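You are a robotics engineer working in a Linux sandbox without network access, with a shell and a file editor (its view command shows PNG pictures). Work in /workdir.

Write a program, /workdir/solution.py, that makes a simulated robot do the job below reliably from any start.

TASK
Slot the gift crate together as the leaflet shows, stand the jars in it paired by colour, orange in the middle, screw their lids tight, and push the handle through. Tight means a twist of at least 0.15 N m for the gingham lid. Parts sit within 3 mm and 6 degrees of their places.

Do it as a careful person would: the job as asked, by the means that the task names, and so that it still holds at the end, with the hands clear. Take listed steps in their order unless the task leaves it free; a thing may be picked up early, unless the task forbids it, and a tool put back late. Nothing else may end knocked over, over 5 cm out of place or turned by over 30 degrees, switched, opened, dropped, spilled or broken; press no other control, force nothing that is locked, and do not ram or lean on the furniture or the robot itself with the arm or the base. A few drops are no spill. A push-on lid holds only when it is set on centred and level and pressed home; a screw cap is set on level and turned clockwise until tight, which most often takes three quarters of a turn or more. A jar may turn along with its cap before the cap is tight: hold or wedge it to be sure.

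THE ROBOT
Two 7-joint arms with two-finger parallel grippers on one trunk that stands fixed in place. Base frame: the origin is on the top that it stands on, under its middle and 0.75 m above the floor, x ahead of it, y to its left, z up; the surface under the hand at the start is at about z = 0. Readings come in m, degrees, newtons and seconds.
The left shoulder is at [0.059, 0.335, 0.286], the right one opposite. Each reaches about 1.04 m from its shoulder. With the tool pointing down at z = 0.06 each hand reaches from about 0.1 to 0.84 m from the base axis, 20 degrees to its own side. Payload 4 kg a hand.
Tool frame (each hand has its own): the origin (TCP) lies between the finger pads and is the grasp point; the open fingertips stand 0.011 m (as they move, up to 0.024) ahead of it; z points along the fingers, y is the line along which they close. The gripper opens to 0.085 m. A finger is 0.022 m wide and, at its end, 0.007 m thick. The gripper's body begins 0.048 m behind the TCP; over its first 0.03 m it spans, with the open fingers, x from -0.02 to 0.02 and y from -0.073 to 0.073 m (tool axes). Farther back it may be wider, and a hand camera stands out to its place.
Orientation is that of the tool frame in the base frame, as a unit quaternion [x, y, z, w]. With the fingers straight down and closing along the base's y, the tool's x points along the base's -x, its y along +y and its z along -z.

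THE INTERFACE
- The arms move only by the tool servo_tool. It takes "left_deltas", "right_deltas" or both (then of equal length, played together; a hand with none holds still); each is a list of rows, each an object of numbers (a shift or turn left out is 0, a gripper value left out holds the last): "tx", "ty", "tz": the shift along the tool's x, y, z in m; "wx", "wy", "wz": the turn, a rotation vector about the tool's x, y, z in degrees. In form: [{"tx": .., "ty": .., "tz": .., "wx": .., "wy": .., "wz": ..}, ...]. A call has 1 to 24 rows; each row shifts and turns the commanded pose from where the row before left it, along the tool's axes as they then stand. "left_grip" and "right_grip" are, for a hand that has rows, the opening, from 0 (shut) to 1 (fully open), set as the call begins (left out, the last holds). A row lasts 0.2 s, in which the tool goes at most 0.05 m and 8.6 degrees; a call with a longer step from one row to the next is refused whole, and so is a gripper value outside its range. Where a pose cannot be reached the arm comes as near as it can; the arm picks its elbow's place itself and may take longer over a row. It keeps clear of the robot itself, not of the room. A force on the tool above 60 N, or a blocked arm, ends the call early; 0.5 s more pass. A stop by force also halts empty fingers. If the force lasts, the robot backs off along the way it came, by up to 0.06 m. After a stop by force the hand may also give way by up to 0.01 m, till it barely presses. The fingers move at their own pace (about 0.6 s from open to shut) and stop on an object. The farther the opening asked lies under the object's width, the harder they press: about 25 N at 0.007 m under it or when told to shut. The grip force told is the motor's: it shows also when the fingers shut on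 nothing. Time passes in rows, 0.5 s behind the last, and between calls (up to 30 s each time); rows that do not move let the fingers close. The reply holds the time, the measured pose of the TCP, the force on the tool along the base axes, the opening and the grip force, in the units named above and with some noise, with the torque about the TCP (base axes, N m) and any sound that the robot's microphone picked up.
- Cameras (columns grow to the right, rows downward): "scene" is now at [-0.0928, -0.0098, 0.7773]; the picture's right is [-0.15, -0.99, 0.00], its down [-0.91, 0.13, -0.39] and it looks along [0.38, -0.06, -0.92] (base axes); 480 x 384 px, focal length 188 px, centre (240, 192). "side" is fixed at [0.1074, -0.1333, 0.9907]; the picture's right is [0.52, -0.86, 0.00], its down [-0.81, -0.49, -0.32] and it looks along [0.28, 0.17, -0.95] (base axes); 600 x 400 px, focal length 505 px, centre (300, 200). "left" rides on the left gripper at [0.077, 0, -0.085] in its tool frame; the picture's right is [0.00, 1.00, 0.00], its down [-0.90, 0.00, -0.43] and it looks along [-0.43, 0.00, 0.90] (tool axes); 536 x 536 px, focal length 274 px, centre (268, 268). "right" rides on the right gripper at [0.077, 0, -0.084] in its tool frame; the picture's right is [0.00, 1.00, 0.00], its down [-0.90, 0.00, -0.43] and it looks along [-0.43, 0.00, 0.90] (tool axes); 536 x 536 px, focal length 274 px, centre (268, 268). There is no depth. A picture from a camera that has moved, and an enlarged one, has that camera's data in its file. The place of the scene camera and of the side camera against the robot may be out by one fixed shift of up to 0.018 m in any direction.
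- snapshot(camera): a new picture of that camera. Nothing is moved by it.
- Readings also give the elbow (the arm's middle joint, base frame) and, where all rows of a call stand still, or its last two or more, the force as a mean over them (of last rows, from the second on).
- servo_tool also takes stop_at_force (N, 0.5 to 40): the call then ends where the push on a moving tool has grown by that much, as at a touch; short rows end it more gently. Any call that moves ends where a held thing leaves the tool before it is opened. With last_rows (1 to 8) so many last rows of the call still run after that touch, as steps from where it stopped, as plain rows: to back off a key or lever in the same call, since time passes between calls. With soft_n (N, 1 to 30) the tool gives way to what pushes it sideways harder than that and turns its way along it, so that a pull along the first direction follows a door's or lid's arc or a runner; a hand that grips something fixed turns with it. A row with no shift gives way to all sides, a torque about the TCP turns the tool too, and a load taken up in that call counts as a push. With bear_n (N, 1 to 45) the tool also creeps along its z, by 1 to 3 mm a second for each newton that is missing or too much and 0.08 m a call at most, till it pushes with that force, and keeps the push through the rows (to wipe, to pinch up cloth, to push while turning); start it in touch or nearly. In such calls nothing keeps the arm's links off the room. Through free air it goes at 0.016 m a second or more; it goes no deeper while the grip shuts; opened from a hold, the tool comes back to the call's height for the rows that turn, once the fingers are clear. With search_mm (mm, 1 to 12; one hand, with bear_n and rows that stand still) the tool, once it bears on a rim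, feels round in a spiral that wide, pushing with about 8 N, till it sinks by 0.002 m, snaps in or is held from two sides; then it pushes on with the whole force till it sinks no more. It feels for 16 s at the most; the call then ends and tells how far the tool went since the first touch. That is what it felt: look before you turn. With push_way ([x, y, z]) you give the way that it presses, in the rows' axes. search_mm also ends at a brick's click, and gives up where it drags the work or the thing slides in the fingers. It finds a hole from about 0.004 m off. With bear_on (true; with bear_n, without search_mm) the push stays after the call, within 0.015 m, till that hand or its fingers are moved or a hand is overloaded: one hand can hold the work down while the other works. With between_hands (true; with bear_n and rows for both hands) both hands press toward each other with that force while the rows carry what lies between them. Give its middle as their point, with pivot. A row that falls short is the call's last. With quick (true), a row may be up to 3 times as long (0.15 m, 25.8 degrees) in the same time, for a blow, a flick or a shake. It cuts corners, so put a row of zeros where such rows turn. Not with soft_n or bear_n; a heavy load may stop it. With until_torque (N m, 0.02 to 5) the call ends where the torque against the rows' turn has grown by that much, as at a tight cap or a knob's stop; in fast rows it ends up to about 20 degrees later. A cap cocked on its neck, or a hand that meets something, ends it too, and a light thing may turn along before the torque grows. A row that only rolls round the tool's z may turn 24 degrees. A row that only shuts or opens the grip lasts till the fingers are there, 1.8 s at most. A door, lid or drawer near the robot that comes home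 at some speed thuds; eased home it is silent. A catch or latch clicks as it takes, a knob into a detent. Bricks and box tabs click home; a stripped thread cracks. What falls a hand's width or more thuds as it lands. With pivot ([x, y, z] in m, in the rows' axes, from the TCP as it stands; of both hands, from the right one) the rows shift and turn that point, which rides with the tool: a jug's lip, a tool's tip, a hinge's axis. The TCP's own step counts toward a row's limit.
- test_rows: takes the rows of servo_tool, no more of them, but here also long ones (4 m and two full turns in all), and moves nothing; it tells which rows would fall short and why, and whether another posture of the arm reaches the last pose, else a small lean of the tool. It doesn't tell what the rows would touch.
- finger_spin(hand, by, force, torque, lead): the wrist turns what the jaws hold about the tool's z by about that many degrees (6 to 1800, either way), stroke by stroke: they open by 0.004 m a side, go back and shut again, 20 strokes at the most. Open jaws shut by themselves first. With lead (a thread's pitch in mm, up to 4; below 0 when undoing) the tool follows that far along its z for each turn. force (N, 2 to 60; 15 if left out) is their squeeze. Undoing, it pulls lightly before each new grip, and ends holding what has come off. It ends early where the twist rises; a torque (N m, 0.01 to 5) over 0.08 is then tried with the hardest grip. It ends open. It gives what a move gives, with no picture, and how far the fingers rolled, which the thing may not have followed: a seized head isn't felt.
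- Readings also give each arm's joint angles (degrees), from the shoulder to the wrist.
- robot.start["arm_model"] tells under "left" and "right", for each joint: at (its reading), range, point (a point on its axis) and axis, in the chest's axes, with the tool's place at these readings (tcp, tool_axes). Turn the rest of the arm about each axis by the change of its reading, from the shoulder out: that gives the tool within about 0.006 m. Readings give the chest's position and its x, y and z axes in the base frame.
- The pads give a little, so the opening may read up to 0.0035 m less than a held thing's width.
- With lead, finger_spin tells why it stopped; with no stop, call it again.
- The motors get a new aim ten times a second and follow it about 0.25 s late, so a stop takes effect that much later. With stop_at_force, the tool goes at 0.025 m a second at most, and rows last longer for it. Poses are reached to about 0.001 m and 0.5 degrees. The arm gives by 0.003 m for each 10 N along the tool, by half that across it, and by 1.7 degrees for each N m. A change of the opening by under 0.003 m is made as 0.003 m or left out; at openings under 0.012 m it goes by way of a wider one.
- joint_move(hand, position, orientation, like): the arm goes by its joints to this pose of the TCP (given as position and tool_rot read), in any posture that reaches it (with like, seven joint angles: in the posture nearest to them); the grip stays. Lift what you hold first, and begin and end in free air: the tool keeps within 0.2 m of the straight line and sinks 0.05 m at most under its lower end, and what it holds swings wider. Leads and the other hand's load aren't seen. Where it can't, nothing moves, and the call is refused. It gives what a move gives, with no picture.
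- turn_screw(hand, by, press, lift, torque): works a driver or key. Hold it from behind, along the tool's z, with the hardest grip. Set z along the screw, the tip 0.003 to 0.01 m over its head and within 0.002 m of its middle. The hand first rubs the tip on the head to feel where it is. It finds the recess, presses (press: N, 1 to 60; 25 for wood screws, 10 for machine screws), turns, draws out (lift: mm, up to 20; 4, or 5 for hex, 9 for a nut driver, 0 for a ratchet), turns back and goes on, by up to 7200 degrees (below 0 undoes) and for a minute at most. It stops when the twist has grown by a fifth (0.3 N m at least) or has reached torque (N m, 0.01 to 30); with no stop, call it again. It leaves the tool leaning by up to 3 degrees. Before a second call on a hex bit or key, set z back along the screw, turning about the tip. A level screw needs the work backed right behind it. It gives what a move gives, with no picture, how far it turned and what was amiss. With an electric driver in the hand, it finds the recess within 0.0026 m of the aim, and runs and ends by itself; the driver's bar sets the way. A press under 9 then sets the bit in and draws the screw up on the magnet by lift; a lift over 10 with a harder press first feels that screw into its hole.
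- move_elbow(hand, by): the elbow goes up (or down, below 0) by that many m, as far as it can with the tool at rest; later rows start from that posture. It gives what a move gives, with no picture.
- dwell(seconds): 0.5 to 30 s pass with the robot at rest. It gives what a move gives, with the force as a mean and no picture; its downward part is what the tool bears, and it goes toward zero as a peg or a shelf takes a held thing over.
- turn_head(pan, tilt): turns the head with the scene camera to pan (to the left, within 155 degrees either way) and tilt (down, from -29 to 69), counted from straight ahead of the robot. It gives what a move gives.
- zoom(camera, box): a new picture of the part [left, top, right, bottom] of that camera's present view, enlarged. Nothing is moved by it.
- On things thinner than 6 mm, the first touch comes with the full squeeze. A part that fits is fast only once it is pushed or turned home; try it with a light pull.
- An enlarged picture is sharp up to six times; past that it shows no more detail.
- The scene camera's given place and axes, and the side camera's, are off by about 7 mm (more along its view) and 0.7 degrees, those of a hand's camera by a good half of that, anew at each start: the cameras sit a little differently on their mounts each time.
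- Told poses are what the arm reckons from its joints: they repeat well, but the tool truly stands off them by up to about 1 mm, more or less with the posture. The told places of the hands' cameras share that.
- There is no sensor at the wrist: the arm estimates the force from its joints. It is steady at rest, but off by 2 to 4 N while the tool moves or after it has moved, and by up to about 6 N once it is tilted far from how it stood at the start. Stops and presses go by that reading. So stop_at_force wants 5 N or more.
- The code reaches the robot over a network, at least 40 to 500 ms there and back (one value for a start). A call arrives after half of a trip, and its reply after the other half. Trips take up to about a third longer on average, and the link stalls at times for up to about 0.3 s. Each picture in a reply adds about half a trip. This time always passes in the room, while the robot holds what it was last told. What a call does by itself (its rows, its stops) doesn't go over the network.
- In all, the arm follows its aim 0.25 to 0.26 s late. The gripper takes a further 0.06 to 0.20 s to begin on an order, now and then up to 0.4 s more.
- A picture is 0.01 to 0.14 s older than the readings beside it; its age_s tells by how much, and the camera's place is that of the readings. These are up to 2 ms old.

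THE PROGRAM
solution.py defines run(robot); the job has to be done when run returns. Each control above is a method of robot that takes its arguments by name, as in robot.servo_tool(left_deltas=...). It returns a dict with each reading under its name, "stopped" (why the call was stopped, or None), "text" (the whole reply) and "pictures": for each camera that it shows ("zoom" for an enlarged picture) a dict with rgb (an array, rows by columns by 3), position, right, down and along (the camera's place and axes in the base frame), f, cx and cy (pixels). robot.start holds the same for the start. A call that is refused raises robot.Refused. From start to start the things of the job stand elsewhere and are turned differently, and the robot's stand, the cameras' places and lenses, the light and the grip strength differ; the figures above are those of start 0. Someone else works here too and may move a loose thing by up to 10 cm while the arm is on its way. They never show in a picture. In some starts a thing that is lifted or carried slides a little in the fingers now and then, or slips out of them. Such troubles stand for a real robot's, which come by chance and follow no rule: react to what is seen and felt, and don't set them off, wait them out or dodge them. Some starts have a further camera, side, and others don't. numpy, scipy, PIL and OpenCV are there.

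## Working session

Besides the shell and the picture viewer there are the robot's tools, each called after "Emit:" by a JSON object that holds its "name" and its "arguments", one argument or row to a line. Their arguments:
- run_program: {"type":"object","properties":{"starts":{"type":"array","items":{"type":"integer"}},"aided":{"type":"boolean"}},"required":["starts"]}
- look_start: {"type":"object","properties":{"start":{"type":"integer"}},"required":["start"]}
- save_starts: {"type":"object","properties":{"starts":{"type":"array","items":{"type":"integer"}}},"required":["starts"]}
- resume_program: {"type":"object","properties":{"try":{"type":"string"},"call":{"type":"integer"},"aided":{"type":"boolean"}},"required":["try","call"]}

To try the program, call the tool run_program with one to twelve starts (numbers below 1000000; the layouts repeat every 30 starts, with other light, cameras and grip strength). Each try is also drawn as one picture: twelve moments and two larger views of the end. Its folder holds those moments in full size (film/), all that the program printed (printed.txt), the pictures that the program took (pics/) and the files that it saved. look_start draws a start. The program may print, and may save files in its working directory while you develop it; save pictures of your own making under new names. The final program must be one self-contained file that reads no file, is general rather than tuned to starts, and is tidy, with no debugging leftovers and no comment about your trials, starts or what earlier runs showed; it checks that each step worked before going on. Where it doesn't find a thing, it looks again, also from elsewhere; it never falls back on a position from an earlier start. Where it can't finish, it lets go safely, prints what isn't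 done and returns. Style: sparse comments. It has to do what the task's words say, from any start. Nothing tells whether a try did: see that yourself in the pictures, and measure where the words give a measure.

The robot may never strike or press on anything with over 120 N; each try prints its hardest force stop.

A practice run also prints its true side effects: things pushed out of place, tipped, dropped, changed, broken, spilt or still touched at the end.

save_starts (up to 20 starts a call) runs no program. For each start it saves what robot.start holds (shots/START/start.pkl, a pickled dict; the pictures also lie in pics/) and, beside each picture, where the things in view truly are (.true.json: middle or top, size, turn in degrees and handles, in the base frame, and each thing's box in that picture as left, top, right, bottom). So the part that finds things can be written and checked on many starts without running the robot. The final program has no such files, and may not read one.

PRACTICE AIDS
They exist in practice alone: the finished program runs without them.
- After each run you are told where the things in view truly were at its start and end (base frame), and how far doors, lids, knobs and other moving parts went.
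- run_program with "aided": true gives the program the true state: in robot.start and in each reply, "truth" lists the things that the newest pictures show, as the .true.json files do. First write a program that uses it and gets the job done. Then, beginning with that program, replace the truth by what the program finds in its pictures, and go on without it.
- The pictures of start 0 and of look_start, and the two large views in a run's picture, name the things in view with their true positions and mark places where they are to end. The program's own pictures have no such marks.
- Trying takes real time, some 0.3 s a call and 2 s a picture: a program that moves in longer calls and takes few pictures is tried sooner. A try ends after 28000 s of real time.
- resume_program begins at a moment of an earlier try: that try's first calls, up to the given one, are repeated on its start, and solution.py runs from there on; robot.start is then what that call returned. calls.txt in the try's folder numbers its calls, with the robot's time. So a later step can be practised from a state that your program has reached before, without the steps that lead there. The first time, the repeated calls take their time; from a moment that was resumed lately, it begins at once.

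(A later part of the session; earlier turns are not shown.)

Emit:
{"name": "run_program", "arguments": {
  "starts": [170,171,172,173,174,175,176,177,178,179,180,181]
}}

```text
start 170: the program ran to its end; ended at 1854 s after 925 calls; force stops 0; side effects: none; picture: runs/057_start170/film.png
truly, at the start (base frame, m): crate end middle [0.348, 0.22, 0.072], turned -90.0 degrees; crate side middle [0.515, 0.27, 0.028], turned -90.0 degrees; short divider middle [0.202, 0.121, 0.015], turned 86.0 degrees; crate end middle [0.292, 0.22, 0.072], turned -90.0 degrees; crate side middle [0.463, 0.27, 0.028], turned -90.0 degrees; short divider middle [0.455, -0.07, 0.024], turned -90.0 degrees; long divider middle [0.408, 0.27, 0.024], turned -90.0 degrees; little cherry jam jar middle [0.529, -0.175, 0.035], turned 37.0 degrees; little cherry jam jar middle [0.437, -0.25, 0.035], turned -90.0 degrees; little apricot jam jar middle [0.5, -0.253, 0.035], turned -25.0 degrees; little apricot jam jar middle [0.437, -0.33, 0.035], turned -90.0 degrees; little grape jam jar middle [0.64, -0.323, 0.026], turned -41.0 degrees; little grape jam jar middle [0.437, -0.17, 0.035], turned -90.0 degrees; crate handle middle [0.515, 0.0, 0.023], turned 0.0 degrees; gingham lid middle [0.363, -0.185, 0.015], turned 10.0 degrees; gingham lid middle [0.201, -0.124, 0.006], turned -170.0 degrees
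truly, at the end (base frame, m): crate end middle [0.338, -0.084, 0.073], turned 180.0 degrees; crate side middle [0.283, 0.001, 0.04], turned -91.0 degrees; short divider middle [0.34, -0.027, 0.036], turned 178.0 degrees; crate end middle [0.341, 0.086, 0.073], turned 180.0 degrees; crate side middle [0.396, 0.0, 0.04], turned -91.0 degrees; short divider middle [0.34, 0.029, 0.036], turned -2.0 degrees; long divider middle [0.34, 0.0, 0.036], turned 91.0 degrees; little cherry jam jar middle [0.312, 0.056, 0.047], turned 89.0 degrees; little cherry jam jar middle [0.369, 0.056, 0.047], turned -2.0 degrees; little apricot jam jar middle [0.367, 0.001, 0.047], turned 91.0 degrees; little apricot jam jar middle [0.312, 0.002, 0.047], turned -92.0 degrees; little grape jam jar middle [0.368, -0.057, 0.047], turned 91.0 degrees; little grape jam jar middle [0.311, -0.056, 0.047], turned -89.0 degrees; crate handle middle [0.34, 0.0, 0.12], turned 52.0 degrees; gingham lid middle [0.368, -0.057, 0.071], turned -163.0 degrees; gingham lid middle [0.367, 0.001, 0.071], turned 153.0 degrees
The crate is packed.

start 171: the program ran to its end; ended at 1751 s after 961 calls; force stops 0; side effects: none; picture: runs/057_start171/film.png
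truly, at the start (base frame, m): crate end middle [0.348, 0.22, 0.072], turned -90.0 degrees; crate side middle [0.515, 0.27, 0.028], turned -90.0 degrees; short divider middle [0.49, 0.135, 0.024], turned -16.0 degrees; crate end middle [0.292, 0.22, 0.072], turned -90.0 degrees; crate side middle [0.463, 0.27, 0.028], turned -90.0 degrees; short divider middle [0.455, -0.07, 0.024], turned -90.0 degrees; long divider middle [0.437, 0.272, 0.024], turned 90.0 degrees; little cherry jam jar middle [0.513, -0.17, 0.035], turned -90.0 degrees; little cherry jam jar middle [0.437, -0.25, 0.035], turned -90.0 degrees; little apricot jam jar middle [0.513, -0.25, 0.035], turned -90.0 degrees; little apricot jam jar middle [0.437, -0.33, 0.035], turned -90.0 degrees; little grape jam jar middle [0.513, -0.33, 0.035], turned -90.0 degrees; little grape jam jar middle [0.433, -0.187, 0.035], turned -9.0 degrees; crate handle middle [0.515, 0.0, 0.023], turned 0.0 degrees; gingham lid middle [0.355, -0.147, 0.015], turned 104.0 degrees; gingham lid middle [0.289, -0.199, 0.015], turned -6.0 degrees
truly, at the end (base frame, m): crate end middle [0.341, -0.084, 0.073], turned -1.0 degrees; crate side middle [0.285, 0.001, 0.04], turned -90.0 degrees; short divider middle [0.341, 0.029, 0.036], turned 179.0 degrees; crate end middle [0.342, 0.084, 0.073], turned 180.0 degrees; crate side middle [0.397, 0.0, 0.04], turned -91.0 degrees; short divider middle [0.341, -0.027, 0.036], turned 176.0 degrees; long divider middle [0.341, 0.001, 0.036], turned -89.0 degrees; little cherry jam jar middle [0.314, 0.056, 0.047], turned -90.0 degrees; little cherry jam jar middle [0.371, 0.057, 0.047], turned -91.0 degrees; little apricot jam jar middle [0.369, 0.001, 0.047], turned -88.0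 degrees; little apricot jam jar middle [0.314, 0.002, 0.047], turned -91.0 degrees; little grape jam jar middle [0.37, -0.056, 0.047], turned 0.0 degrees; little grape jam jar middle [0.312, -0.054, 0.047], turned 91.0 degrees; crate handle middle [0.341, 0.0, 0.12], turned 0.0 degrees; gingham lid middle [0.37, -0.056, 0.071], turned -59.0 degrees; gingham lid middle [0.369, 0.001, 0.071], turned 138.0 degrees
The crate is packed.

start 172: the program ran to its end; ended at 1803 s after 988 calls; force stops 0; side effects: none; picture: runs/057_start172/film.png
truly, at the start (base frame, m): crate end middle [0.348, 0.22, 0.072], turned -90.0 degrees; crate side middle [0.515, 0.27, 0.028], turned -90.0 degrees; short divider middle [0.455, 0.07, 0.024], turned -90.0 degrees; crate end middle [0.292, 0.22, 0.072], turned -90.0 degrees; crate side middle [0.463, 0.27, 0.028], turned -90.0 degrees; short divider middle [0.455, -0.07, 0.024], turned -90.0 degrees; long divider middle [0.237, 0.246, 0.015], turned 86.0 degrees; little cherry jam jar middle [0.513, -0.17, 0.035], turned -90.0 degrees; little cherry jam jar middle [0.437, -0.25, 0.035], turned -90.0 degrees; little apricot jam jar middle [0.513, -0.25, 0.035], turned -90.0 degrees; little apricot jam jar middle [0.427, -0.312, 0.035], turned 90.0 degrees; little grape jam jar middle [0.603, -0.328, 0.026], turned -75.0 degrees; little grape jam jar middle [0.437, -0.17, 0.035], turned -90.0 degrees; crate handle middle [0.515, 0.0, 0.023], turned 0.0 degrees; gingham lid middle [0.361, -0.17, 0.015], turned -90.0 degrees; gingham lid middle [0.286, -0.17, 0.015], turned -90.0 degrees
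truly, at the end (base frame, m): crate end middle [0.34, -0.085, 0.073], turned 0.0 degrees; crate side middle [0.284, -0.001, 0.04], turned -90.0 degrees; short divider middle [0.341, -0.029, 0.036], turned 179.0 degrees; crate end middle [0.34, 0.083, 0.073], turned 180.0 degrees; crate side middle [0.396, -0.001, 0.04], turned -90.0 degrees; short divider middle [0.341, 0.027, 0.036], turned 180.0 degrees; long divider middle [0.341, -0.001, 0.036], turned 90.0 degrees; little cherry jam jar middle [0.369, 0.056, 0.047], turned -90.0 degrees; little cherry jam jar middle [0.312, 0.056, 0.047], turned -90.0 degrees; little apricot jam jar middle [0.368, 0.001, 0.047], turned -178.0 degrees; little apricot jam jar middle [0.312, 0.001, 0.047], turned -179.0 degrees; little grape jam jar middle [0.369, -0.056, 0.047], turned 0.0 degrees; little grape jam jar middle [0.313, -0.056, 0.047], turned -89.0 degrees; crate handle middle [0.339, -0.001, 0.12], turned 4.0 degrees; gingham lid middle [0.312, 0.001, 0.071], turned 31.0 degrees; gingham lid middle [0.312, 0.056, 0.071], turned 88.0 degrees
grape lid: the lid was set down for a new grip
The crate is packed.

start 173: the program ran to its end; ended at 497 s after 231 calls; force stops 0; side effects: none; picture: runs/057_start173/film.png
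truly, at the start (base frame, m): crate end middle [0.348, 0.22, 0.072], turned -90.0 degrees; crate side middle [0.515, 0.27, 0.028], turned -90.0 degrees; short divider middle [0.224, 0.134, 0.021], turned 159.0 degrees; crate end middle [0.292, 0.22, 0.072], turned -90.0 degrees; crate side middle [0.463, 0.27, 0.028], turned -90.0 degrees; short divider middle [0.455, -0.07, 0.024], turned -90.0 degrees; long divider middle [0.434, 0.232, 0.024], turned -88.0 degrees; little cherry jam jar middle [0.513, -0.17, 0.035], turned -90.0 degrees; little cherry jam jar middle [0.437, -0.25, 0.035], turned -90.0 degrees; little apricot jam jar middle [0.513, -0.25, 0.035], turned -90.0 degrees; little apricot jam jar middle [0.437, -0.33, 0.035], turned -90.0 degrees; little grape jam jar middle [0.513, -0.33, 0.035], turned -90.0 degrees; little grape jam jar middle [0.437, -0.17, 0.035], turned -90.0 degrees; crate handle middle [0.515, 0.0, 0.023], turned 0.0 degrees; gingham lid middle [0.36, -0.148, 0.015], turned 148.0 degrees; gingham lid middle [0.191, -0.05, 0.006], turned -26.0 degrees
truly, at the end (base frame, m): crate end middle [0.428, 0.349, 0.073], turned -179.0 degrees; crate side middle [0.376, 0.262, 0.037], turned -90.0 degrees; short divider middle [0.224, 0.134, 0.021], turned 159.0 degrees; crate end middle [0.43, 0.173, 0.073], turned -6.0 degrees; crate side middle [0.487, 0.265, 0.053], turned -90.0 degrees; short divider middle [0.455, -0.07, 0.024], turned -90.0 degrees; long divider middle [0.43, 0.257, 0.024], turned -90.0 degrees; little cherry jam jar middle [0.513, -0.17, 0.035], turned -90.0 degrees; little cherry jam jar middle [0.437, -0.25, 0.035], turned -90.0 degrees; little apricot jam jar middle [0.513, -0.25, 0.035], turned -90.0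 degrees; little apricot jam jar middle [0.437, -0.33, 0.035], turned -90.0 degrees; little grape jam jar middle [0.513, -0.33, 0.035], turned -90.0 degrees; little grape jam jar middle [0.437, -0.17, 0.035], turned -90.0 degrees; crate handle middle [0.515, 0.0, 0.023], turned 0.0 degrees; gingham lid middle [0.36, -0.148, 0.015], turned 148.0 degrees; gingham lid middle [0.191, -0.05, 0.006], turned -26.0 degrees
side: the crate is not where it was
side: the crate is not where it was
side: the crate is not where it was
side: the crate is not where it was
side: the crate is not where it was
side: the crate is not where it was
side: the crate is not where it was
side: the crate is not where it was
side: the crate is not where it was
side: the crate is not where it was
side: the crate is not where it was
side: the crate is not where it was
side: the crate is not where it was
Stopped: the side would not go in
Not done: side, long divider, short divider, short divider, cherry jar, cherry jar, apricot jar, apricot jar, grape jar, grape jar, cherry lid, cherry lid, apricot lid, apricot lid, grape lid, grape lid, handle

start 174: the program ran to its end; ended at 1908 s after 1113 calls; force stops 0; side effects: none; picture: runs/057_start174/film.png
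truly, at the start (base frame, m): crate end middle [0.348, 0.22, 0.072], turned -90.0 degrees; crate side middle [0.515, 0.27, 0.028], turned -90.0 degrees; short divider middle [0.455, 0.07, 0.024], turned -90.0 degrees; crate end middle [0.292, 0.22, 0.072], turned -90.0 degrees; crate side middle [0.463, 0.27, 0.028], turned -90.0 degrees; short divider middle [0.455, -0.07, 0.024], turned -90.0 degrees; long divider middle [0.408, 0.27, 0.024], turned -90.0 degrees; little cherry jam jar middle [0.513, -0.17, 0.035], turned -90.0 degrees; little cherry jam jar middle [0.437, -0.25, 0.035], turned -90.0 degrees; little apricot jam jar middle [0.536, -0.236, 0.035], turned 170.0 degrees; little apricot jam jar middle [0.437, -0.33, 0.035], turned -90.0 degrees; little grape jam jar middle [0.513, -0.33, 0.035], turned -90.0 degrees; little grape jam jar middle [0.437, -0.17, 0.035], turned -90.0 degrees; crate handle middle [0.515, 0.0, 0.023], turned 0.0 degrees; gingham lid middle [0.361, -0.17, 0.015], turned -90.0 degrees; gingham lid middle [0.199, -0.11, 0.006], turned -66.0 degrees
truly, at the end (base frame, m): crate end middle [0.339, -0.084, 0.073], turned 0.0 degrees; crate side middle [0.283, 0.001, 0.04], turned -90.0 degrees; short divider middle [0.341, -0.027, 0.036], turned 177.0 degrees; crate end middle [0.34, 0.084, 0.073], turned 180.0 degrees; crate side middle [0.396, 0.0, 0.04], turned -90.0 degrees; short divider middle [0.339, 0.029, 0.036], turned -1.0 degrees; long divider middle [0.34, 0.001, 0.036], turned 92.0 degrees; little cherry jam jar middle [0.312, 0.057, 0.047], turned -88.0 degrees; little cherry jam jar middle [0.369, 0.056, 0.047], turned -88.0 degrees; little apricot jam jar middle [0.369, 0.001, 0.047], turned -87.0 degrees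; little apricot jam jar middle [0.313, 0.002, 0.047], turned -89.0 degrees; little grape jam jar middle [0.369, -0.056, 0.047], turned 0.0 degrees; little grape jam jar middle [0.312, -0.055, 0.047], turned -90.0 degrees; crate handle middle [0.34, 0.0, 0.12], turned -1.0 degrees; gingham lid middle [0.312, 0.057, 0.071], turned 46.0 degrees; gingham lid middle [0.369, 0.001, 0.071], turned 94.0 degrees
cherry jar: the jar was not gripped
cherry lid: the lid was set down for a new grip
apricot lid: the lid catches
grape lid: the grape lid is out of reach
grape lid: the grape lid is out of reach
grape lid: the lid was set down for a new grip
The crate is packed.

start 175: the program ran to its end; ended at 1716 s after 999 calls; force stops 0; side effects: none; picture: runs/057_start175/film.png
truly, at the start (base frame, m): crate end middle [0.348, 0.22, 0.072], turned -90.0 degrees; crate side middle [0.515, 0.27, 0.028], turned -90.0 degrees; short divider middle [0.485, 0.064, 0.024], turned -94.0 degrees; crate end middle [0.292, 0.22, 0.072], turned -90.0 degrees; crate side middle [0.463, 0.27, 0.028], turned -90.0 degrees; short divider middle [0.541, -0.088, 0.024], turned 88.0 degrees; long divider middle [0.408, 0.27, 0.024], turned -90.0 degrees; little cherry jam jar middle [0.508, -0.185, 0.035], turned -131.0 degrees; little cherry jam jar middle [0.437, -0.25, 0.035], turned -90.0 degrees; little apricot jam jar middle [0.505, -0.265, 0.035], turned -7.0 degrees; little apricot jam jar middle [0.437, -0.33, 0.035], turned -90.0 degrees; little grape jam jar middle [0.513, -0.33, 0.035], turned -90.0 degrees; little grape jam jar middle [0.437, -0.17, 0.035], turned -90.0 degrees; crate handle middle [0.515, 0.0, 0.023], turned 0.0 degrees;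 gingham lid middle [0.361, -0.17, 0.015], turned -90.0 degrees; gingham lid middle [0.292, -0.148, 0.015], turned -127.0 degrees
truly, at the end (base frame, m): crate end middle [0.341, 0.084, 0.073], turned 180.0 degrees; crate side middle [0.284, 0.0, 0.04], turned -90.0 degrees; short divider middle [0.341, 0.028, 0.036], turned 1.0 degrees; crate end middle [0.34, -0.084, 0.073], turned 180.0 degrees; crate side middle [0.397, -0.001, 0.04], turned -90.0 degrees; short divider middle [0.341, -0.028, 0.036], turned 178.0 degrees; long divider middle [0.341, 0.0, 0.036], turned -90.0 degrees; little cherry jam jar middle [0.312, 0.056, 0.047], turned 178.0 degrees; little cherry jam jar middle [0.371, 0.056, 0.047], turned -90.0 degrees; little apricot jam jar middle [0.369, 0.002, 0.047], turned 93.0 degrees; little apricot jam jar middle [0.313, 0.001, 0.047], turned -90.0 degrees; little grape jam jar middle [0.37, -0.058, 0.047], turned -1.0 degrees; little grape jam jar middle [0.311, -0.057, 0.047], turned -88.0 degrees; crate handle middle [0.341, -0.001, 0.12], turned 0.0 degrees; gingham lid middle [0.313, 0.001, 0.071], turned -149.0 degrees; gingham lid middle [0.369, 0.002, 0.071], turned 50.0 degrees
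apricot jar: the jar was not gripped
cherry lid: the left arm was stopped: out of reach
The crate is packed.

start 176: the program ran to its end; ended at 1757 s after 1014 calls; force stops 0; side effects: none; picture: runs/057_start176/film.png
truly, at the start (base frame, m): crate end middle [0.348, 0.22, 0.072], turned -90.0 degrees; crate side middle [0.515, 0.27, 0.028], turned -90.0 degrees; short divider middle [0.185, 0.124, 0.015], turned -48.0 degrees; crate end middle [0.292, 0.22, 0.072], turned -90.0 degrees; crate side middle [0.463, 0.27, 0.028], turned -90.0 degrees; short divider middle [0.465, -0.059, 0.025], turned -102.0 degrees; long divider middle [0.408, 0.27, 0.024], turned -90.0 degrees; little cherry jam jar middle [0.513, -0.17, 0.035], turned -90.0 degrees; little cherry jam jar middle [0.437, -0.25, 0.035], turned -90.0 degrees; little apricot jam jar middle [0.515, -0.238, 0.035], turned -134.0 degrees; little apricot jam jar middle [0.437, -0.33, 0.035], turned -90.0 degrees; little grape jam jar middle [0.548, -0.329, 0.035], turned 147.0 degrees; little grape jam jar middle [0.437, -0.17, 0.035], turned -90.0 degrees; crate handle middle [0.515, 0.0, 0.023], turned 0.0 degrees; gingham lid middle [0.361, -0.142, 0.015], turned -23.0 degrees; gingham lid middle [0.278, -0.152, 0.015], turned 135.0 degrees
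truly, at the end (base frame, m): crate end middle [0.337, -0.082, 0.073], turned 180.0 degrees; crate side middle [0.282, 0.0, 0.04], turned -90.0 degrees; short divider middle [0.339, -0.027, 0.036], turned 178.0 degrees; crate end middle [0.339, 0.084, 0.073], turned 180.0 degrees; crate side middle [0.395, 0.0, 0.04], turned -91.0 degrees; short divider middle [0.339, 0.028, 0.036], turned 0.0 degrees; long divider middle [0.339, 0.0, 0.036], turned 90.0 degrees; little cherry jam jar middle [0.31, 0.055, 0.047], turned -90.0 degrees; little cherry jam jar middle [0.368, 0.056, 0.047], turned -89.0 degrees; little apricot jam jar middle [0.367, 0.001, 0.047], turned 91.0 degrees; little apricot jam jar middle [0.311, 0.001, 0.047], turned 179.0 degrees; little grape jam jar middle [0.367, -0.056, 0.047], turned 179.0 degrees; little grape jam jar middle [0.31, -0.056, 0.047], turned -89.0 degrees; crate handle middle [0.338, -0.001, 0.12], turned -78.0 degrees; gingham lid middle [0.31, -0.056, 0.071], turned -178.0 degrees; gingham lid middle [0.368, 0.056, 0.071], turned -60.0 degrees
cherry jar: the jar was not gripped
The crate is packed.

start 177: the program ran to its end; ended at 1680 s after 971 calls; force stops 0; side effects: none; picture: runs/057_start177/film.png
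truly, at the start (base frame, m): crate end middle [0.348, 0.22, 0.072], turned -90.0 degrees; crate side middle [0.515, 0.27, 0.028], turned -90.0 degrees; short divider middle [0.215, 0.156, 0.02], turned -33.0 degrees; crate end middle [0.292, 0.22, 0.072], turned -90.0 degrees; crate side middle [0.463, 0.27, 0.028], turned -90.0 degrees; short divider middle [0.564, -0.092, 0.015], turned -86.0 degrees; long divider middle [0.408, 0.27, 0.024], turned -90.0 degrees; little cherry jam jar middle [0.513, -0.17, 0.035], turned -90.0 degrees; little cherry jam jar middle [0.437, -0.25, 0.035], turned -90.0 degrees; little apricot jam jar middle [0.532, -0.248, 0.035], turned -13.0 degrees; little apricot jam jar middle [0.437, -0.33, 0.035], turned -90.0 degrees; little grape jam jar middle [0.513, -0.33, 0.035], turned -90.0 degrees; little grape jam jar middle [0.437, -0.17, 0.035], turned -90.0 degrees; crate handle middle [0.515, 0.0, 0.023], turned 0.0 degrees; gingham lid middle [0.361, -0.17, 0.015], turned -90.0 degrees; gingham lid middle [0.178, -0.156, 0.006], turned 111.0 degrees
truly, at the end (base frame, m): crate end middle [0.34, 0.084, 0.073], turned 180.0 degrees; crate side middle [0.284, 0.001, 0.04], turned -90.0 degrees; short divider middle [0.34, 0.029, 0.036], turned 0.0 degrees; crate end middle [0.34, -0.084, 0.073], turned 0.0 degrees; crate side middle [0.396, 0.001, 0.04], turned -90.0 degrees; short divider middle [0.34, -0.027, 0.036], turned 179.0 degrees; long divider middle [0.34, 0.001, 0.036], turned -89.0 degrees; little cherry jam jar middle [0.312, 0.056, 0.047], turned 0.0 degrees; little cherry jam jar middle [0.369, 0.057, 0.047], turned -89.0 degrees; little apricot jam jar middle [0.368, 0.001, 0.047], turned -178.0 degrees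; little apricot jam jar middle [0.313, 0.002, 0.047], turned 179.0 degrees; little grape jam jar middle [0.368, -0.055, 0.047], turned 1.0 degrees; little grape jam jar middle [0.311, -0.055, 0.047], turned -88.0 degrees; crate handle middle [0.339, 0.0, 0.12], turned 0.0 degrees; gingham lid middle [0.313, 0.002, 0.071], turned 180.0 degrees; gingham lid middle [0.368, 0.001, 0.071], turned -178.0 degrees
The crate is packed.

start 178: the program ran to its end; ended at 1871 s after 962 calls; force stops 0; side effects: none; picture: runs/057_start178/film.png
truly, at the start (base frame, m): crate end middle [0.348, 0.22, 0.072], turned -90.0 degrees; crate side middle [0.515, 0.27, 0.028], turned -90.0 degrees; short divider middle [0.182, 0.069, 0.015], turned -143.0 degrees; crate end middle [0.292, 0.22, 0.072], turned -90.0 degrees; crate side middle [0.463, 0.27, 0.028], turned -90.0 degrees; short divider middle [0.455, -0.07, 0.024], turned -90.0 degrees; long divider middle [0.408, 0.27, 0.024], turned -90.0 degrees; little cherry jam jar middle [0.541, -0.173, 0.035], turned 80.0 degrees; little cherry jam jar middle [0.437, -0.25, 0.035], turned -90.0 degrees; little apricot jam jar middle [0.513, -0.25, 0.035], turned -90.0 degrees; little apricot jam jar middle [0.437, -0.33, 0.035], turned -90.0 degrees; little grape jam jar middle [0.513, -0.33, 0.035], turned -90.0 degrees; little grape jam jar middle [0.464, -0.183, 0.035], turned 9.0 degrees; crate handle middle [0.515, 0.0, 0.023], turned 0.0 degrees; gingham lid middle [0.361, -0.17, 0.015], turned -90.0 degrees; gingham lid middle [0.259, -0.155, 0.015], turned 70.0 degrees
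truly, at the end (base frame, m): crate end middle [0.339, -0.085, 0.073], turned 180.0 degrees; crate side middle [0.283, -0.001, 0.04], turned -90.0 degrees; short divider middle [0.34, -0.029, 0.036], turned 178.0 degrees; crate end middle [0.34, 0.083, 0.073], turned 180.0 degrees; crate side middle [0.396, -0.001, 0.04], turned -90.0 degrees; short divider middle [0.34, 0.027, 0.036], turned -180.0 degrees; long divider middle [0.34, -0.001, 0.036], turned -90.0 degrees; little cherry jam jar middle [0.369, 0.055, 0.047], turned -180.0 degrees; little cherry jam jar middle [0.311, 0.056, 0.047], turned -90.0 degrees; little apricot jam jar middle [0.368, 0.001, 0.047], turned -88.0 degrees; little apricot jam jar middle [0.313, 0.001, 0.047], turned -90.0 degrees; little grape jam jar middle [0.369, -0.057, 0.047], turned 1.0 degrees; little grape jam jar middle [0.311, -0.055, 0.047], turned 2.0 degrees; crate handle middle [0.339, 0.0, 0.12], turned 0.0 degrees; gingham lid middle [0.368, 0.001, 0.071], turned 109.0 degrees; gingham lid middle [0.369, 0.055, 0.071], turned -105.0 degrees
grape lid: the lid was set down for a new grip
The crate is packed.

start 179: the simulator could not run this start; take another

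start 180: the program ran to its end; ended at 1923 s after 1110 calls; force stops 0; side effects: none; picture: runs/057_start180/film.png
truly, at the start (base frame, m): crate end middle [0.348, 0.22, 0.072], turned -90.0 degrees; crate side middle [0.515, 0.27, 0.028], turned -90.0 degrees; short divider middle [0.21, 0.05, 0.015], turned -120.0 degrees; crate end middle [0.292, 0.22, 0.072], turned -90.0 degrees; crate side middle [0.463, 0.27, 0.028], turned -90.0 degrees; short divider middle [0.568, -0.056, 0.004], turned -87.0 degrees; long divider middle [0.224, 0.283, 0.009], turned -76.0 degrees; little cherry jam jar middle [0.513, -0.17, 0.035], turned -90.0 degrees; little cherry jam jar middle [0.437, -0.25, 0.035], turned -90.0 degrees; little apricot jam jar middle [0.513, -0.25, 0.035], turned -90.0 degrees; little apricot jam jar middle [0.437, -0.33, 0.035], turned -90.0 degrees; little grape jam jar middle [0.513, -0.33, 0.035], turned -90.0 degrees; little grape jam jar middle [0.437, -0.17, 0.035], turned -90.0 degrees; crate handle middle [0.515, 0.0, 0.023], turned 0.0 degrees; gingham lid middle [0.361, -0.17, 0.015], turned -90.0 degrees; gingham lid middle [0.194, -0.117, 0.006], turned -24.0 degrees
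truly, at the end (base frame, m): crate end middle [0.341, 0.084, 0.073], turned 178.0 degrees; crate side middle [0.282, 0.002, 0.04], turned -92.0 degrees; short divider middle [0.337, -0.028, 0.036], turned -5.0 degrees; crate end middle [0.335, -0.084, 0.073], turned -2.0 degrees; crate side middle [0.394, -0.002, 0.04], turned -92.0 degrees; short divider middle [0.339, 0.028, 0.036], turned -2.0 degrees; long divider middle [0.338, 0.0, 0.036], turned -92.0 degrees; little cherry jam jar middle [0.312, 0.057, 0.047], turned -90.0 degrees; little cherry jam jar middle [0.37, 0.055, 0.047], turned -91.0 degrees; little apricot jam jar middle [0.366, 0.001, 0.047], turned -90.0 degrees; little apricot jam jar middle [0.311, 0.002, 0.047], turned 177.0 degrees; little grape jam jar middle [0.365, -0.057, 0.047], turned -2.0 degrees; little grape jam jar middle [0.307, -0.055, 0.047], turned -92.0 degrees; crate handle middle [0.338, 0.0, 0.12], turned -2.0 degrees; gingham lid middle [0.311, 0.002, 0.071], turned 177.0 degrees; gingham lid middle [0.366, 0.001, 0.071], turned 180.0 degrees
apricot lid: the right arm was stopped: stopped in row 17 (right hand): the held thing left the tool; the commanded pose is now the measured one
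apricot lid: the lid was set down for a new grip
The crate is packed.

start 181: the program ran to its end; ended at 2046 s after 1131 calls; force stops 0; side effects: none; picture: runs/057_start181/film.png
truly, at the start (base frame, m): crate end middle [0.348, 0.22, 0.072], turned -90.0 degrees; crate side middle [0.515, 0.27, 0.028], turned -90.0 degrees; short divider middle [0.455, 0.07, 0.024], turned -90.0 degrees; crate end middle [0.292, 0.22, 0.072], turned -90.0 degrees; crate side middle [0.463, 0.27, 0.028], turned -90.0 degrees; short divider middle [0.455, -0.07, 0.024], turned -90.0 degrees; long divider middle [0.408, 0.27, 0.024], turned -90.0 degrees; little cherry jam jar middle [0.513, -0.17, 0.035], turned -90.0 degrees; little cherry jam jar middle [0.437, -0.25, 0.035], turned -90.0 degrees; little apricot jam jar middle [0.513, -0.25, 0.035], turned -90.0 degrees; little apricot jam jar middle [0.437, -0.33, 0.035], turned -90.0 degrees; little grape jam jar middle [0.57, -0.338, 0.031], turned -118.0 degrees; little grape jam jar middle [0.437, -0.17, 0.035], turned -90.0 degrees; crate handle middle [0.515, 0.0, 0.023], turned 0.0 degrees; gingham lid middle [0.361, -0.17, 0.015], turned -90.0 degrees; gingham lid middle [0.185, -0.085, 0.006], turned -119.0 degrees
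truly, at the end (base frame, m): crate end middle [0.34, -0.084, 0.073], turned -1.0 degrees; crate side middle [0.284, 0.0, 0.04], turned -91.0 degrees; short divider middle [0.341, 0.027, 0.036], turned 180.0 degrees; crate end middle [0.342, 0.084, 0.073], turned 179.0 degrees; crate side middle [0.397, -0.001, 0.04], turned -91.0 degrees; short divider middle [0.341, -0.029, 0.036], turned 0.0 degrees; long divider middle [0.341, -0.001, 0.036], turned -90.0 degrees; little cherry jam jar middle [0.312, 0.055, 0.047], turned -91.0 degrees; little cherry jam jar middle [0.371, 0.054, 0.047], turned -91.0 degrees; little apricot jam jar middle [0.312, 0.001, 0.047], turned 90.0 degrees; little apricot jam jar middle [0.37, 0.001, 0.047], turned 90.0 degrees; little grape jam jar middle [0.311, -0.055, 0.047], turned 0.0 degrees; little grape jam jar middle [0.369, -0.055, 0.047], turned 180.0 degrees; crate handle middle [0.341, 0.0, 0.12], turned -1.0 degrees; gingham lid middle [0.312, 0.055, 0.071], turned 164.0 degrees; gingham lid middle [0.37, 0.001, 0.071], turned 138.0 degrees
apricot jar: the jar was not gripped
apricot lid: the lid catches
The crate is packed.
```

View /workdir/runs/057_start173/film.png

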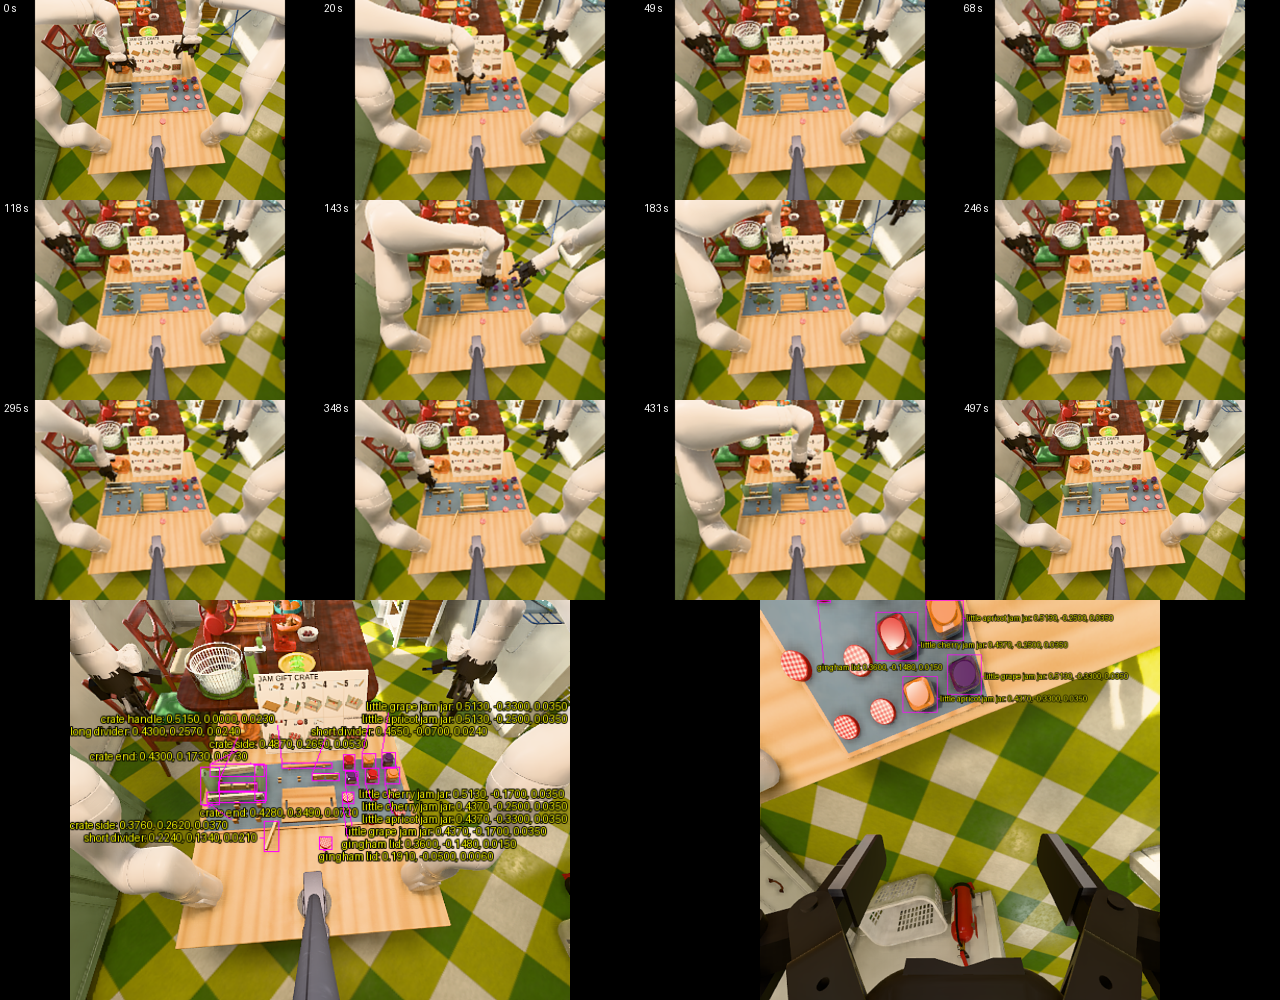

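```bash
cd /workdir && cut -c1-170 runs/057_start173/calls.txt | sed -n '60,175p'; ls runs/057_start173/pics | wc -l; ls runs/057_start173/film
```

```text
60 132.4 s servo_tool
61 133.6 s servo_tool
62 134.4 s servo_tool
63 137.6 s servo_tool
64 137.7 s snapshot
65 138.0 s test_rows
66 143.4 s servo_tool
67 144.6 s servo_tool
68 144.7 s snapshot
69 152.0 s servo_tool
70 153.2 s servo_tool
71 154.4 s servo_tool
72 154.4 s snapshot
73 155.6 s servo_tool
74 157.7 s servo_tool
75 159.3 s servo_tool
76 160.7 s servo_tool
77 161.4 s servo_tool
78 161.5 s snapshot
79 163.2 s servo_tool
80 166.0 s servo_tool
81 166.1 s snapshot
82 171.7 s servo_tool
83 173.4 s servo_tool
84 173.5 s snapshot
85 176.8 s servo_tool
86 176.9 s snapshot
87 180.1 s servo_tool
88 180.2 s snapshot
89 182.7 s servo_tool
90 182.7 s snapshot
91 184.9 s servo_tool
92 185.0 s snapshot
93 186.4 s servo_tool
94 186.5 s snapshot
95 190.1 s servo_tool
96 190.2 s snapshot
97 193.5 s servo_tool
98 193.5 s snapshot
99 197.0 s servo_tool
100 201.2 s servo_tool
101 201.2 s snapshot
102 203.5 s servo_tool
103 203.6 s snapshot
104 205.0 s servo_tool
105 205.1 s snapshot
106 208.7 s servo_tool
107 208.8 s snapshot
108 212.1 s servo_tool
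109 212.1 s snapshot
110 245.5 s servo_tool
111 245.6 s test_rows
112 248.8 s servo_tool
113 248.9 s snapshot
114 249.3 s test_rows
115 251.9 s servo_tool
116 252.0 s snapshot
117 252.4 s test_rows
118 253.4 s servo_tool
119 256.5 s servo_tool
120 257.9 s servo_tool
121 259.1 s servo_tool
122 259.9 s servo_tool
123 263.1 s servo_tool
124 263.2 s snapshot
125 263.5 s test_rows
126 269.0 s servo_tool
127 269.9 s servo_tool
128 270.0 s snapshot
129 278.7 s servo_tool
130 279.7 s servo_tool
131 280.8 s servo_tool
132 280.9 s snapshot
133 282.1 s servo_tool
134 284.3 s servo_tool
135 285.5 s servo_tool
136 286.6 s servo_tool
137 287.4 s servo_tool
138 287.5 s snapshot
139 290.6 s servo_tool
140 290.7 s snapshot
141 291.7 s test_rows
142 295.1 s servo_tool
143 295.1 s snapshot
144 295.9 s test_rows
145 298.4 s servo_tool
146 298.5 s snapshot
147 299.1 s test_rows
148 300.1 s servo_tool
149 303.2 s servo_tool
150 304.6 s servo_tool
151 305.8 s servo_tool
152 306.6 s servo_tool
153 311.3 s servo_tool
154 311.4 s snapshot
155 311.7 s test_rows
156 316.5 s servo_tool
157 316.6 s snapshot
158 325.1 s servo_tool
159 329.9 s servo_tool
160 330.0 s snapshot
161 331.1 s servo_tool
162 334.2 s servo_tool
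163 335.4 s servo_tool
164 336.6 s servo_tool
165 337.4 s servo_tool
166 337.5 s snapshot
167 340.5 s servo_tool
168 340.6 s snapshot
169 342.1 s test_rows
170 346.3 s servo_tool
171 346.4 s snapshot
172 347.5 s test_rows
173 350.1 s servo_tool
174 350.2 s snapshot
175 351.3 s test_rows
162
00_0s.png
01_20s.png
02_49s.png
03_68s.png
04_118s.png
05_143s.png
06_183s.png
07_246s.png
08_295s.png
09_348s.png
10_431s.png
11_497s.png
```

```bash
cd /workdir && cat tools/off.py; sed -n 395,535p src/f_job.py
```

```text
import sys,time; sys.path.insert(0,'tools'); sys.path.insert(0,'.')
import solution as S, det, dev, pickle, numpy as np
from solution import *
from dev import draw, draw_solid, mont, load, truth
S.trace=lambda *a: print(*map(S.fmt,a))
for name in ('View','Mount'): setattr(dev,name,getattr(S,name))
for n in ('find_base','calibrate','Room'): setattr(det,n,getattr(S,n))
class Rb: pass
def survey_job(s):
    views,room=det.setup(f'runs/012_start{s}')
    rb=Rb(); rb.start=pickle.load(open(f'shots/{s%30}/start.pkl','rb'))
    job=Job(rb); job.room=room
    for a in job.arms: a.stance=a.park; a.tool=frame_of(a.park)
    return job,views
def replay(run):
    d=pickle.load(open(run+'/looks.pkl','rb')); mounts={}
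    for n,(e,g) in d['mounts'].items(): mounts[n]=S.Mount(); mounts[n].error,mounts[n].gain=e,g
    import glob; out=[]
    files={n:sorted(f for f in glob.glob(f'{run}/pics/*_{n}.png') if not f.endswith(f'/000_{n}.png')) for n in mounts}
    for n in files: files[n].sort(key=lambda f:int(f.split('/')[-1].split('_')[0]))
    for n in files:
        k=sum(l['arm']==n for l in d['looks']); files[n]=files[n][len(files[n])-k:] if 'end real' in open(run+'/log.txt').read() else files[n]
    for l in d['looks']:
        f=files[l['arm']].pop(0)
        v=S.View(load(f),mounts[l['arm']],l['tool'],l['opening'],[(hand(l['other'][0]),l['other'][1])]); v.info=l; v.file=f; v.call=l['call']; out.append(v)
    return out
class R(Room):
    def __init__(s,d,state=None):
        s.frame=d['frame']; s.things=[]
        if state:
            st=pickle.load(open(state,'rb')); s.__dict__.update(st['rest'])
            s.fixtures=[Thing(Solid(p),T) for p,T in st['fixtures']]; s.leaflet=s.fixtures[2] if len(s.fixtures)>2 else None
        for name,T,score,jam,seat in d['things']:
            t=Thing(S.MODELS[name],T,score); t.jam,t.seat=jam,seat; s.things.append(t)
from PIL import Image
def crop(v,centre,half=45,k=5,marks=()):
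    c=np.round(v.project(np.asarray(centre))).astype(int); im=cv2.copyMakeBorder(v.rgb.astype(np.uint8),300,300,300,300,0)
    im=cv2.resize(im[300+c[1]-half:300+c[1]+half,300+c[0]-half:300+c[0]+half],None,fx=k,fy=k,interpolation=cv2.INTER_CUBIC)
    for pts,col in marks:
        for p in (v.project(pts)-c+half+0.5)*k-0.5: cv2.circle(im,(int(round(p[0])),int(round(p[1]))),1,col,-1)
    return im
def sheet(ims,n=4,path='v/m.png'):
    ims=list(ims); ims+=[ims[0]*0]*(-len(ims)%n)
    Image.fromarray(np.vstack([np.hstack(ims[i:i+n]) for i in range(0,len(ims),n)])).save(path)
def job_at(run, call, state=None):
    """A job with the room as it was at the last look up to this call."""
    import glob
    vs=replay(run); v=[v for v in vs if v.call<=call][-1]
    rb=Rb(); rb.start=pickle.load(open('shots/0/start.pkl','rb'))
    job=Job(rb); job.room=R(v.info['things'], state or sorted(glob.glob(run+'/state*.pkl'))[0])
    for a in job.arms:
        a.stance=a.park; a.tool=frame_of(a.park); a.mount=next(w.mount for w in vs if w.info['arm']==a.name)
        if a.name==v.info['arm']:
            a.tool=v.tool; a.opening=v.opening; a.stance=a.stance_for(v.tool)
            if v.info['held']:
                a.in_hand=v.info['held'][1]; a.held=min(job.room.things,key=lambda t:np.linalg.norm(t.place-(v.tool@a.in_hand)[:3,3]))
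        else: a.opening,a.tool=v.info['other']; a.stance=a.stance_for(a.tool)
    return job,[w for w in vs if w.call<=call]
        start = moved(arm.stance, UP * 0.015)
        way = arm.arc(start, np.r_[goal[:2], start[2], goal[3:]])
        clear = list(takewhile(lambda stance: self.is_free(arm, stance, 0.016), way))
        trace('skim', len(clear), len(way), start[2], goal[2])  # dbg
        if len(clear) > 1 and start[2] < goal[2]:
            self.travel(arm, clear[-1])

    def is_free(self, arm, stance, margin):
        return (arm.reaches(stance) and not arm.cramped(stance)
                and (not self.room or self.clearance(arm, stance) > margin))

    def vantage(self, arm, target, yaws, distance=0.2, pitch=0, high=15):
        for lean, extra in ((0, 0), (0, 0.04), (20, 0), (0, 0.08), (-15, 0.04), (20, 0.08), (0, 0.14), (35, 0.08)):
            for yaw in yaws:
                stance = arm.aim(target, distance + extra, yaw, pitch + lean, high)
                if self.is_free(arm, stance, 0.018):
                    return stance
        return None

    def view_of(self, arm, target, yaws, distance=0.2, pitch=0, high=15):
        stance = self.vantage(arm, target, yaws, distance, pitch, high)
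        if stance is None:
            raise Trouble('no place to look from')
        self.travel(arm, stance)
        return arm.look()

    # Looking round

    def get_bearings(self):
        for arm in self.arms:
            self.travel(arm, arm.park, 0.085)
        views, base = [], self.spot_base()
        for arm in self.arms:
            self.park(arm.other)
            own = []
            for turn in (0, 35):
                for yaw, pitch, beside in ((10, 0, -0.09), (10, 0, 0.09), (90, 0, 0), (170, 15, 0.09),
                                           (170, -15, -0.09), (250, 0, 0)):
                    yaw = arm.side * (yaw - turn)
                    own.append(self.view_of(arm, base[:3, 3] + rot('z', yaw)[:, 1] * beside * arm.side, [yaw],
                                            0.28, pitch))
                found, score = calibrate(own, base)
                trace('calibrated', arm.name, score, found[:3, 3], arm.mount.error[:3, 3])  # dbg
                if score > 0.7:
                    break
                base = self.spot_base(arm)
            else:
                raise Trouble(f'the {arm.name} camera could not be calibrated')
            base = found
            views += own + self.scan(arm, base[:3, 3], 0)
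        self.room = Room(views, base)
        self.take_stock(views)

    def spot_base(self, arm=None):
        arm = arm or self.arms[0]
        for x, y, yaw in ((0.32, 0, 90), (0.32, 0, 180), (0.42, 0.1, 10), (0.3, -0.1, 140)):
            view = self.view_of(arm, np.array([x, y, MAT]), [arm.side * yaw], 0.34)
            base, score = find_base(view, (x, y), (0.25, 0.25))
            if score > 0.65:
                return base
        raise Trouble('the crate\'s base is not to be seen')

    def scan(self, arm, middle, turn):
        """Pictures of this arm's half of the table."""
        sights = ((0.19, 0.08, 200, 0), (0.16, 0.25, 180, 10), (-0.04, 0.27, 180, -5), (0.08, 0.27, 90, 10),
                  (0.02, 0.3, 20, -10))
        views = []
        for x, y, yaw, pitch in sights:
            stance = arm.eased(arm.aim(np.array([middle[0] + x, middle[1] + y * arm.side, MAT]), 0.34,
                                       (yaw + turn) * arm.side, pitch))
            if arm.reaches(stance):
                self.travel(arm, stance, 0.085)
                views.append(arm.look())
        return views

    def lacking(self, model):
        return sum(step.model is model for step in self.steps) - sum(thing.model is model for thing in self.room.things)

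    def take_stock(self, views, tumbled=()):
        """Add the things that the room lacks, also any that lie askew near the given places. Returns doubtful finds."""
        kinds, doubts = [END, SIDE, HANDLE, LONG, SHORT, JAR, LID], []
        for thorough, (rank, model) in product((False, True), enumerate(kinds)):
            missing = self.lacking(model)
            if missing and not (thorough and model in (JAR, LID)):
                # A part of a long plate can pass for a shorter one.
                shorter = [thing for thing in self.room.things
                           if thing.seat is None and thing.model in kinds[rank + 1:5]]
                found = self.room.search(model, views, missing, but=shorter, thorough=thorough)
                for place in () if thorough else tumbled:
                    found = distinct(found + self.room.rummage(model, views, place), [], 0.3, missing + 2)
                trace('found', model.name, [(t.jam, t.place.round(3), round(t.score, 2), round(angle_between(t.T[:3, 2], UP))) for t in found]) if len(tumbled) else 0  # dbg
                sure = [thing for thing in found[:missing] if thing.score > SURE]
                doubts = [thing for thing in doubts if thing.model is not model] + found[len(sure):]
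                self.room.things = [thing for thing in self.room.things
                                    if thing not in shorter or not any(map(thing.overlaps, sure))] + sure
        trace('stock', [(t.model.name, t.jam, t.place.round(3), round(t.score, 2)) for t in self.room.things if t.seat is None])  # dbg
        return doubts

    def look_about(self, place, turn, distance=0.28, slanted=False):
        """Pictures of a place from several sides."""
        arm = self.arms[int(place[1] < 0)]
        self.park(arm.other)
        target = np.r_[place[:2], MAT]
        sights = [(arm.side * (yaw + turn), 0) for yaw in (30, 120, 210)]
        sights += [(heading(target - arm.shoulder) + arm.side * (yaw + turn / 3), -20)
                   for yaw in (290, 205, 115, 30)] * slanted
        stances = [self.vantage(arm, target, [yaw], distance, pitch) for yaw, pitch in sights]
        views = []
        for stance in (stance for stance in stances if stance is not None):
            self.travel(arm, stance, 0.085)
            views.append(arm.look())
        return views

    def recount(self, place, turn, distance=0.28):
        """Look all round a place where something fell or went missing; what lay there may have been knocked aside."""
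        views = self.look_about(place, turn, distance, slanted=True)
        if len(views) < 2:
            return []
        for thing in list(self.room.things):
            if thing.seat is None and np.linalg.norm((thing.place - place)[:2]) < 0.15:
                self.room.track(thing, views)
        known = list(self.room.things)
        doubts = self.take_stock(views, [place])
        for thing in self.room.things:
            thing.tries -= thing not in known
        return doubts

    def find(self, step):
        """The loose things that suit a step. A missing one is looked for where it was lost, then everywhere."""
        def suited():
            return [thing for thing in self.room.things
                    if thing.model is step.model and thing.jam == step.jam and thing.seat is None]

        def follow_up(doubts):
            for doubt in [doubt for doubt in doubts if doubt.model is step.model][:2]:
                if self.lacking(step.model):
                    self.recount(doubt.place, turn + 25, 0.23)

        turn, place, self.lost = (0, 45, -45, 20)[self.searches % 4], self.lost, None
        if place is not None:
            self.searches += 1
```

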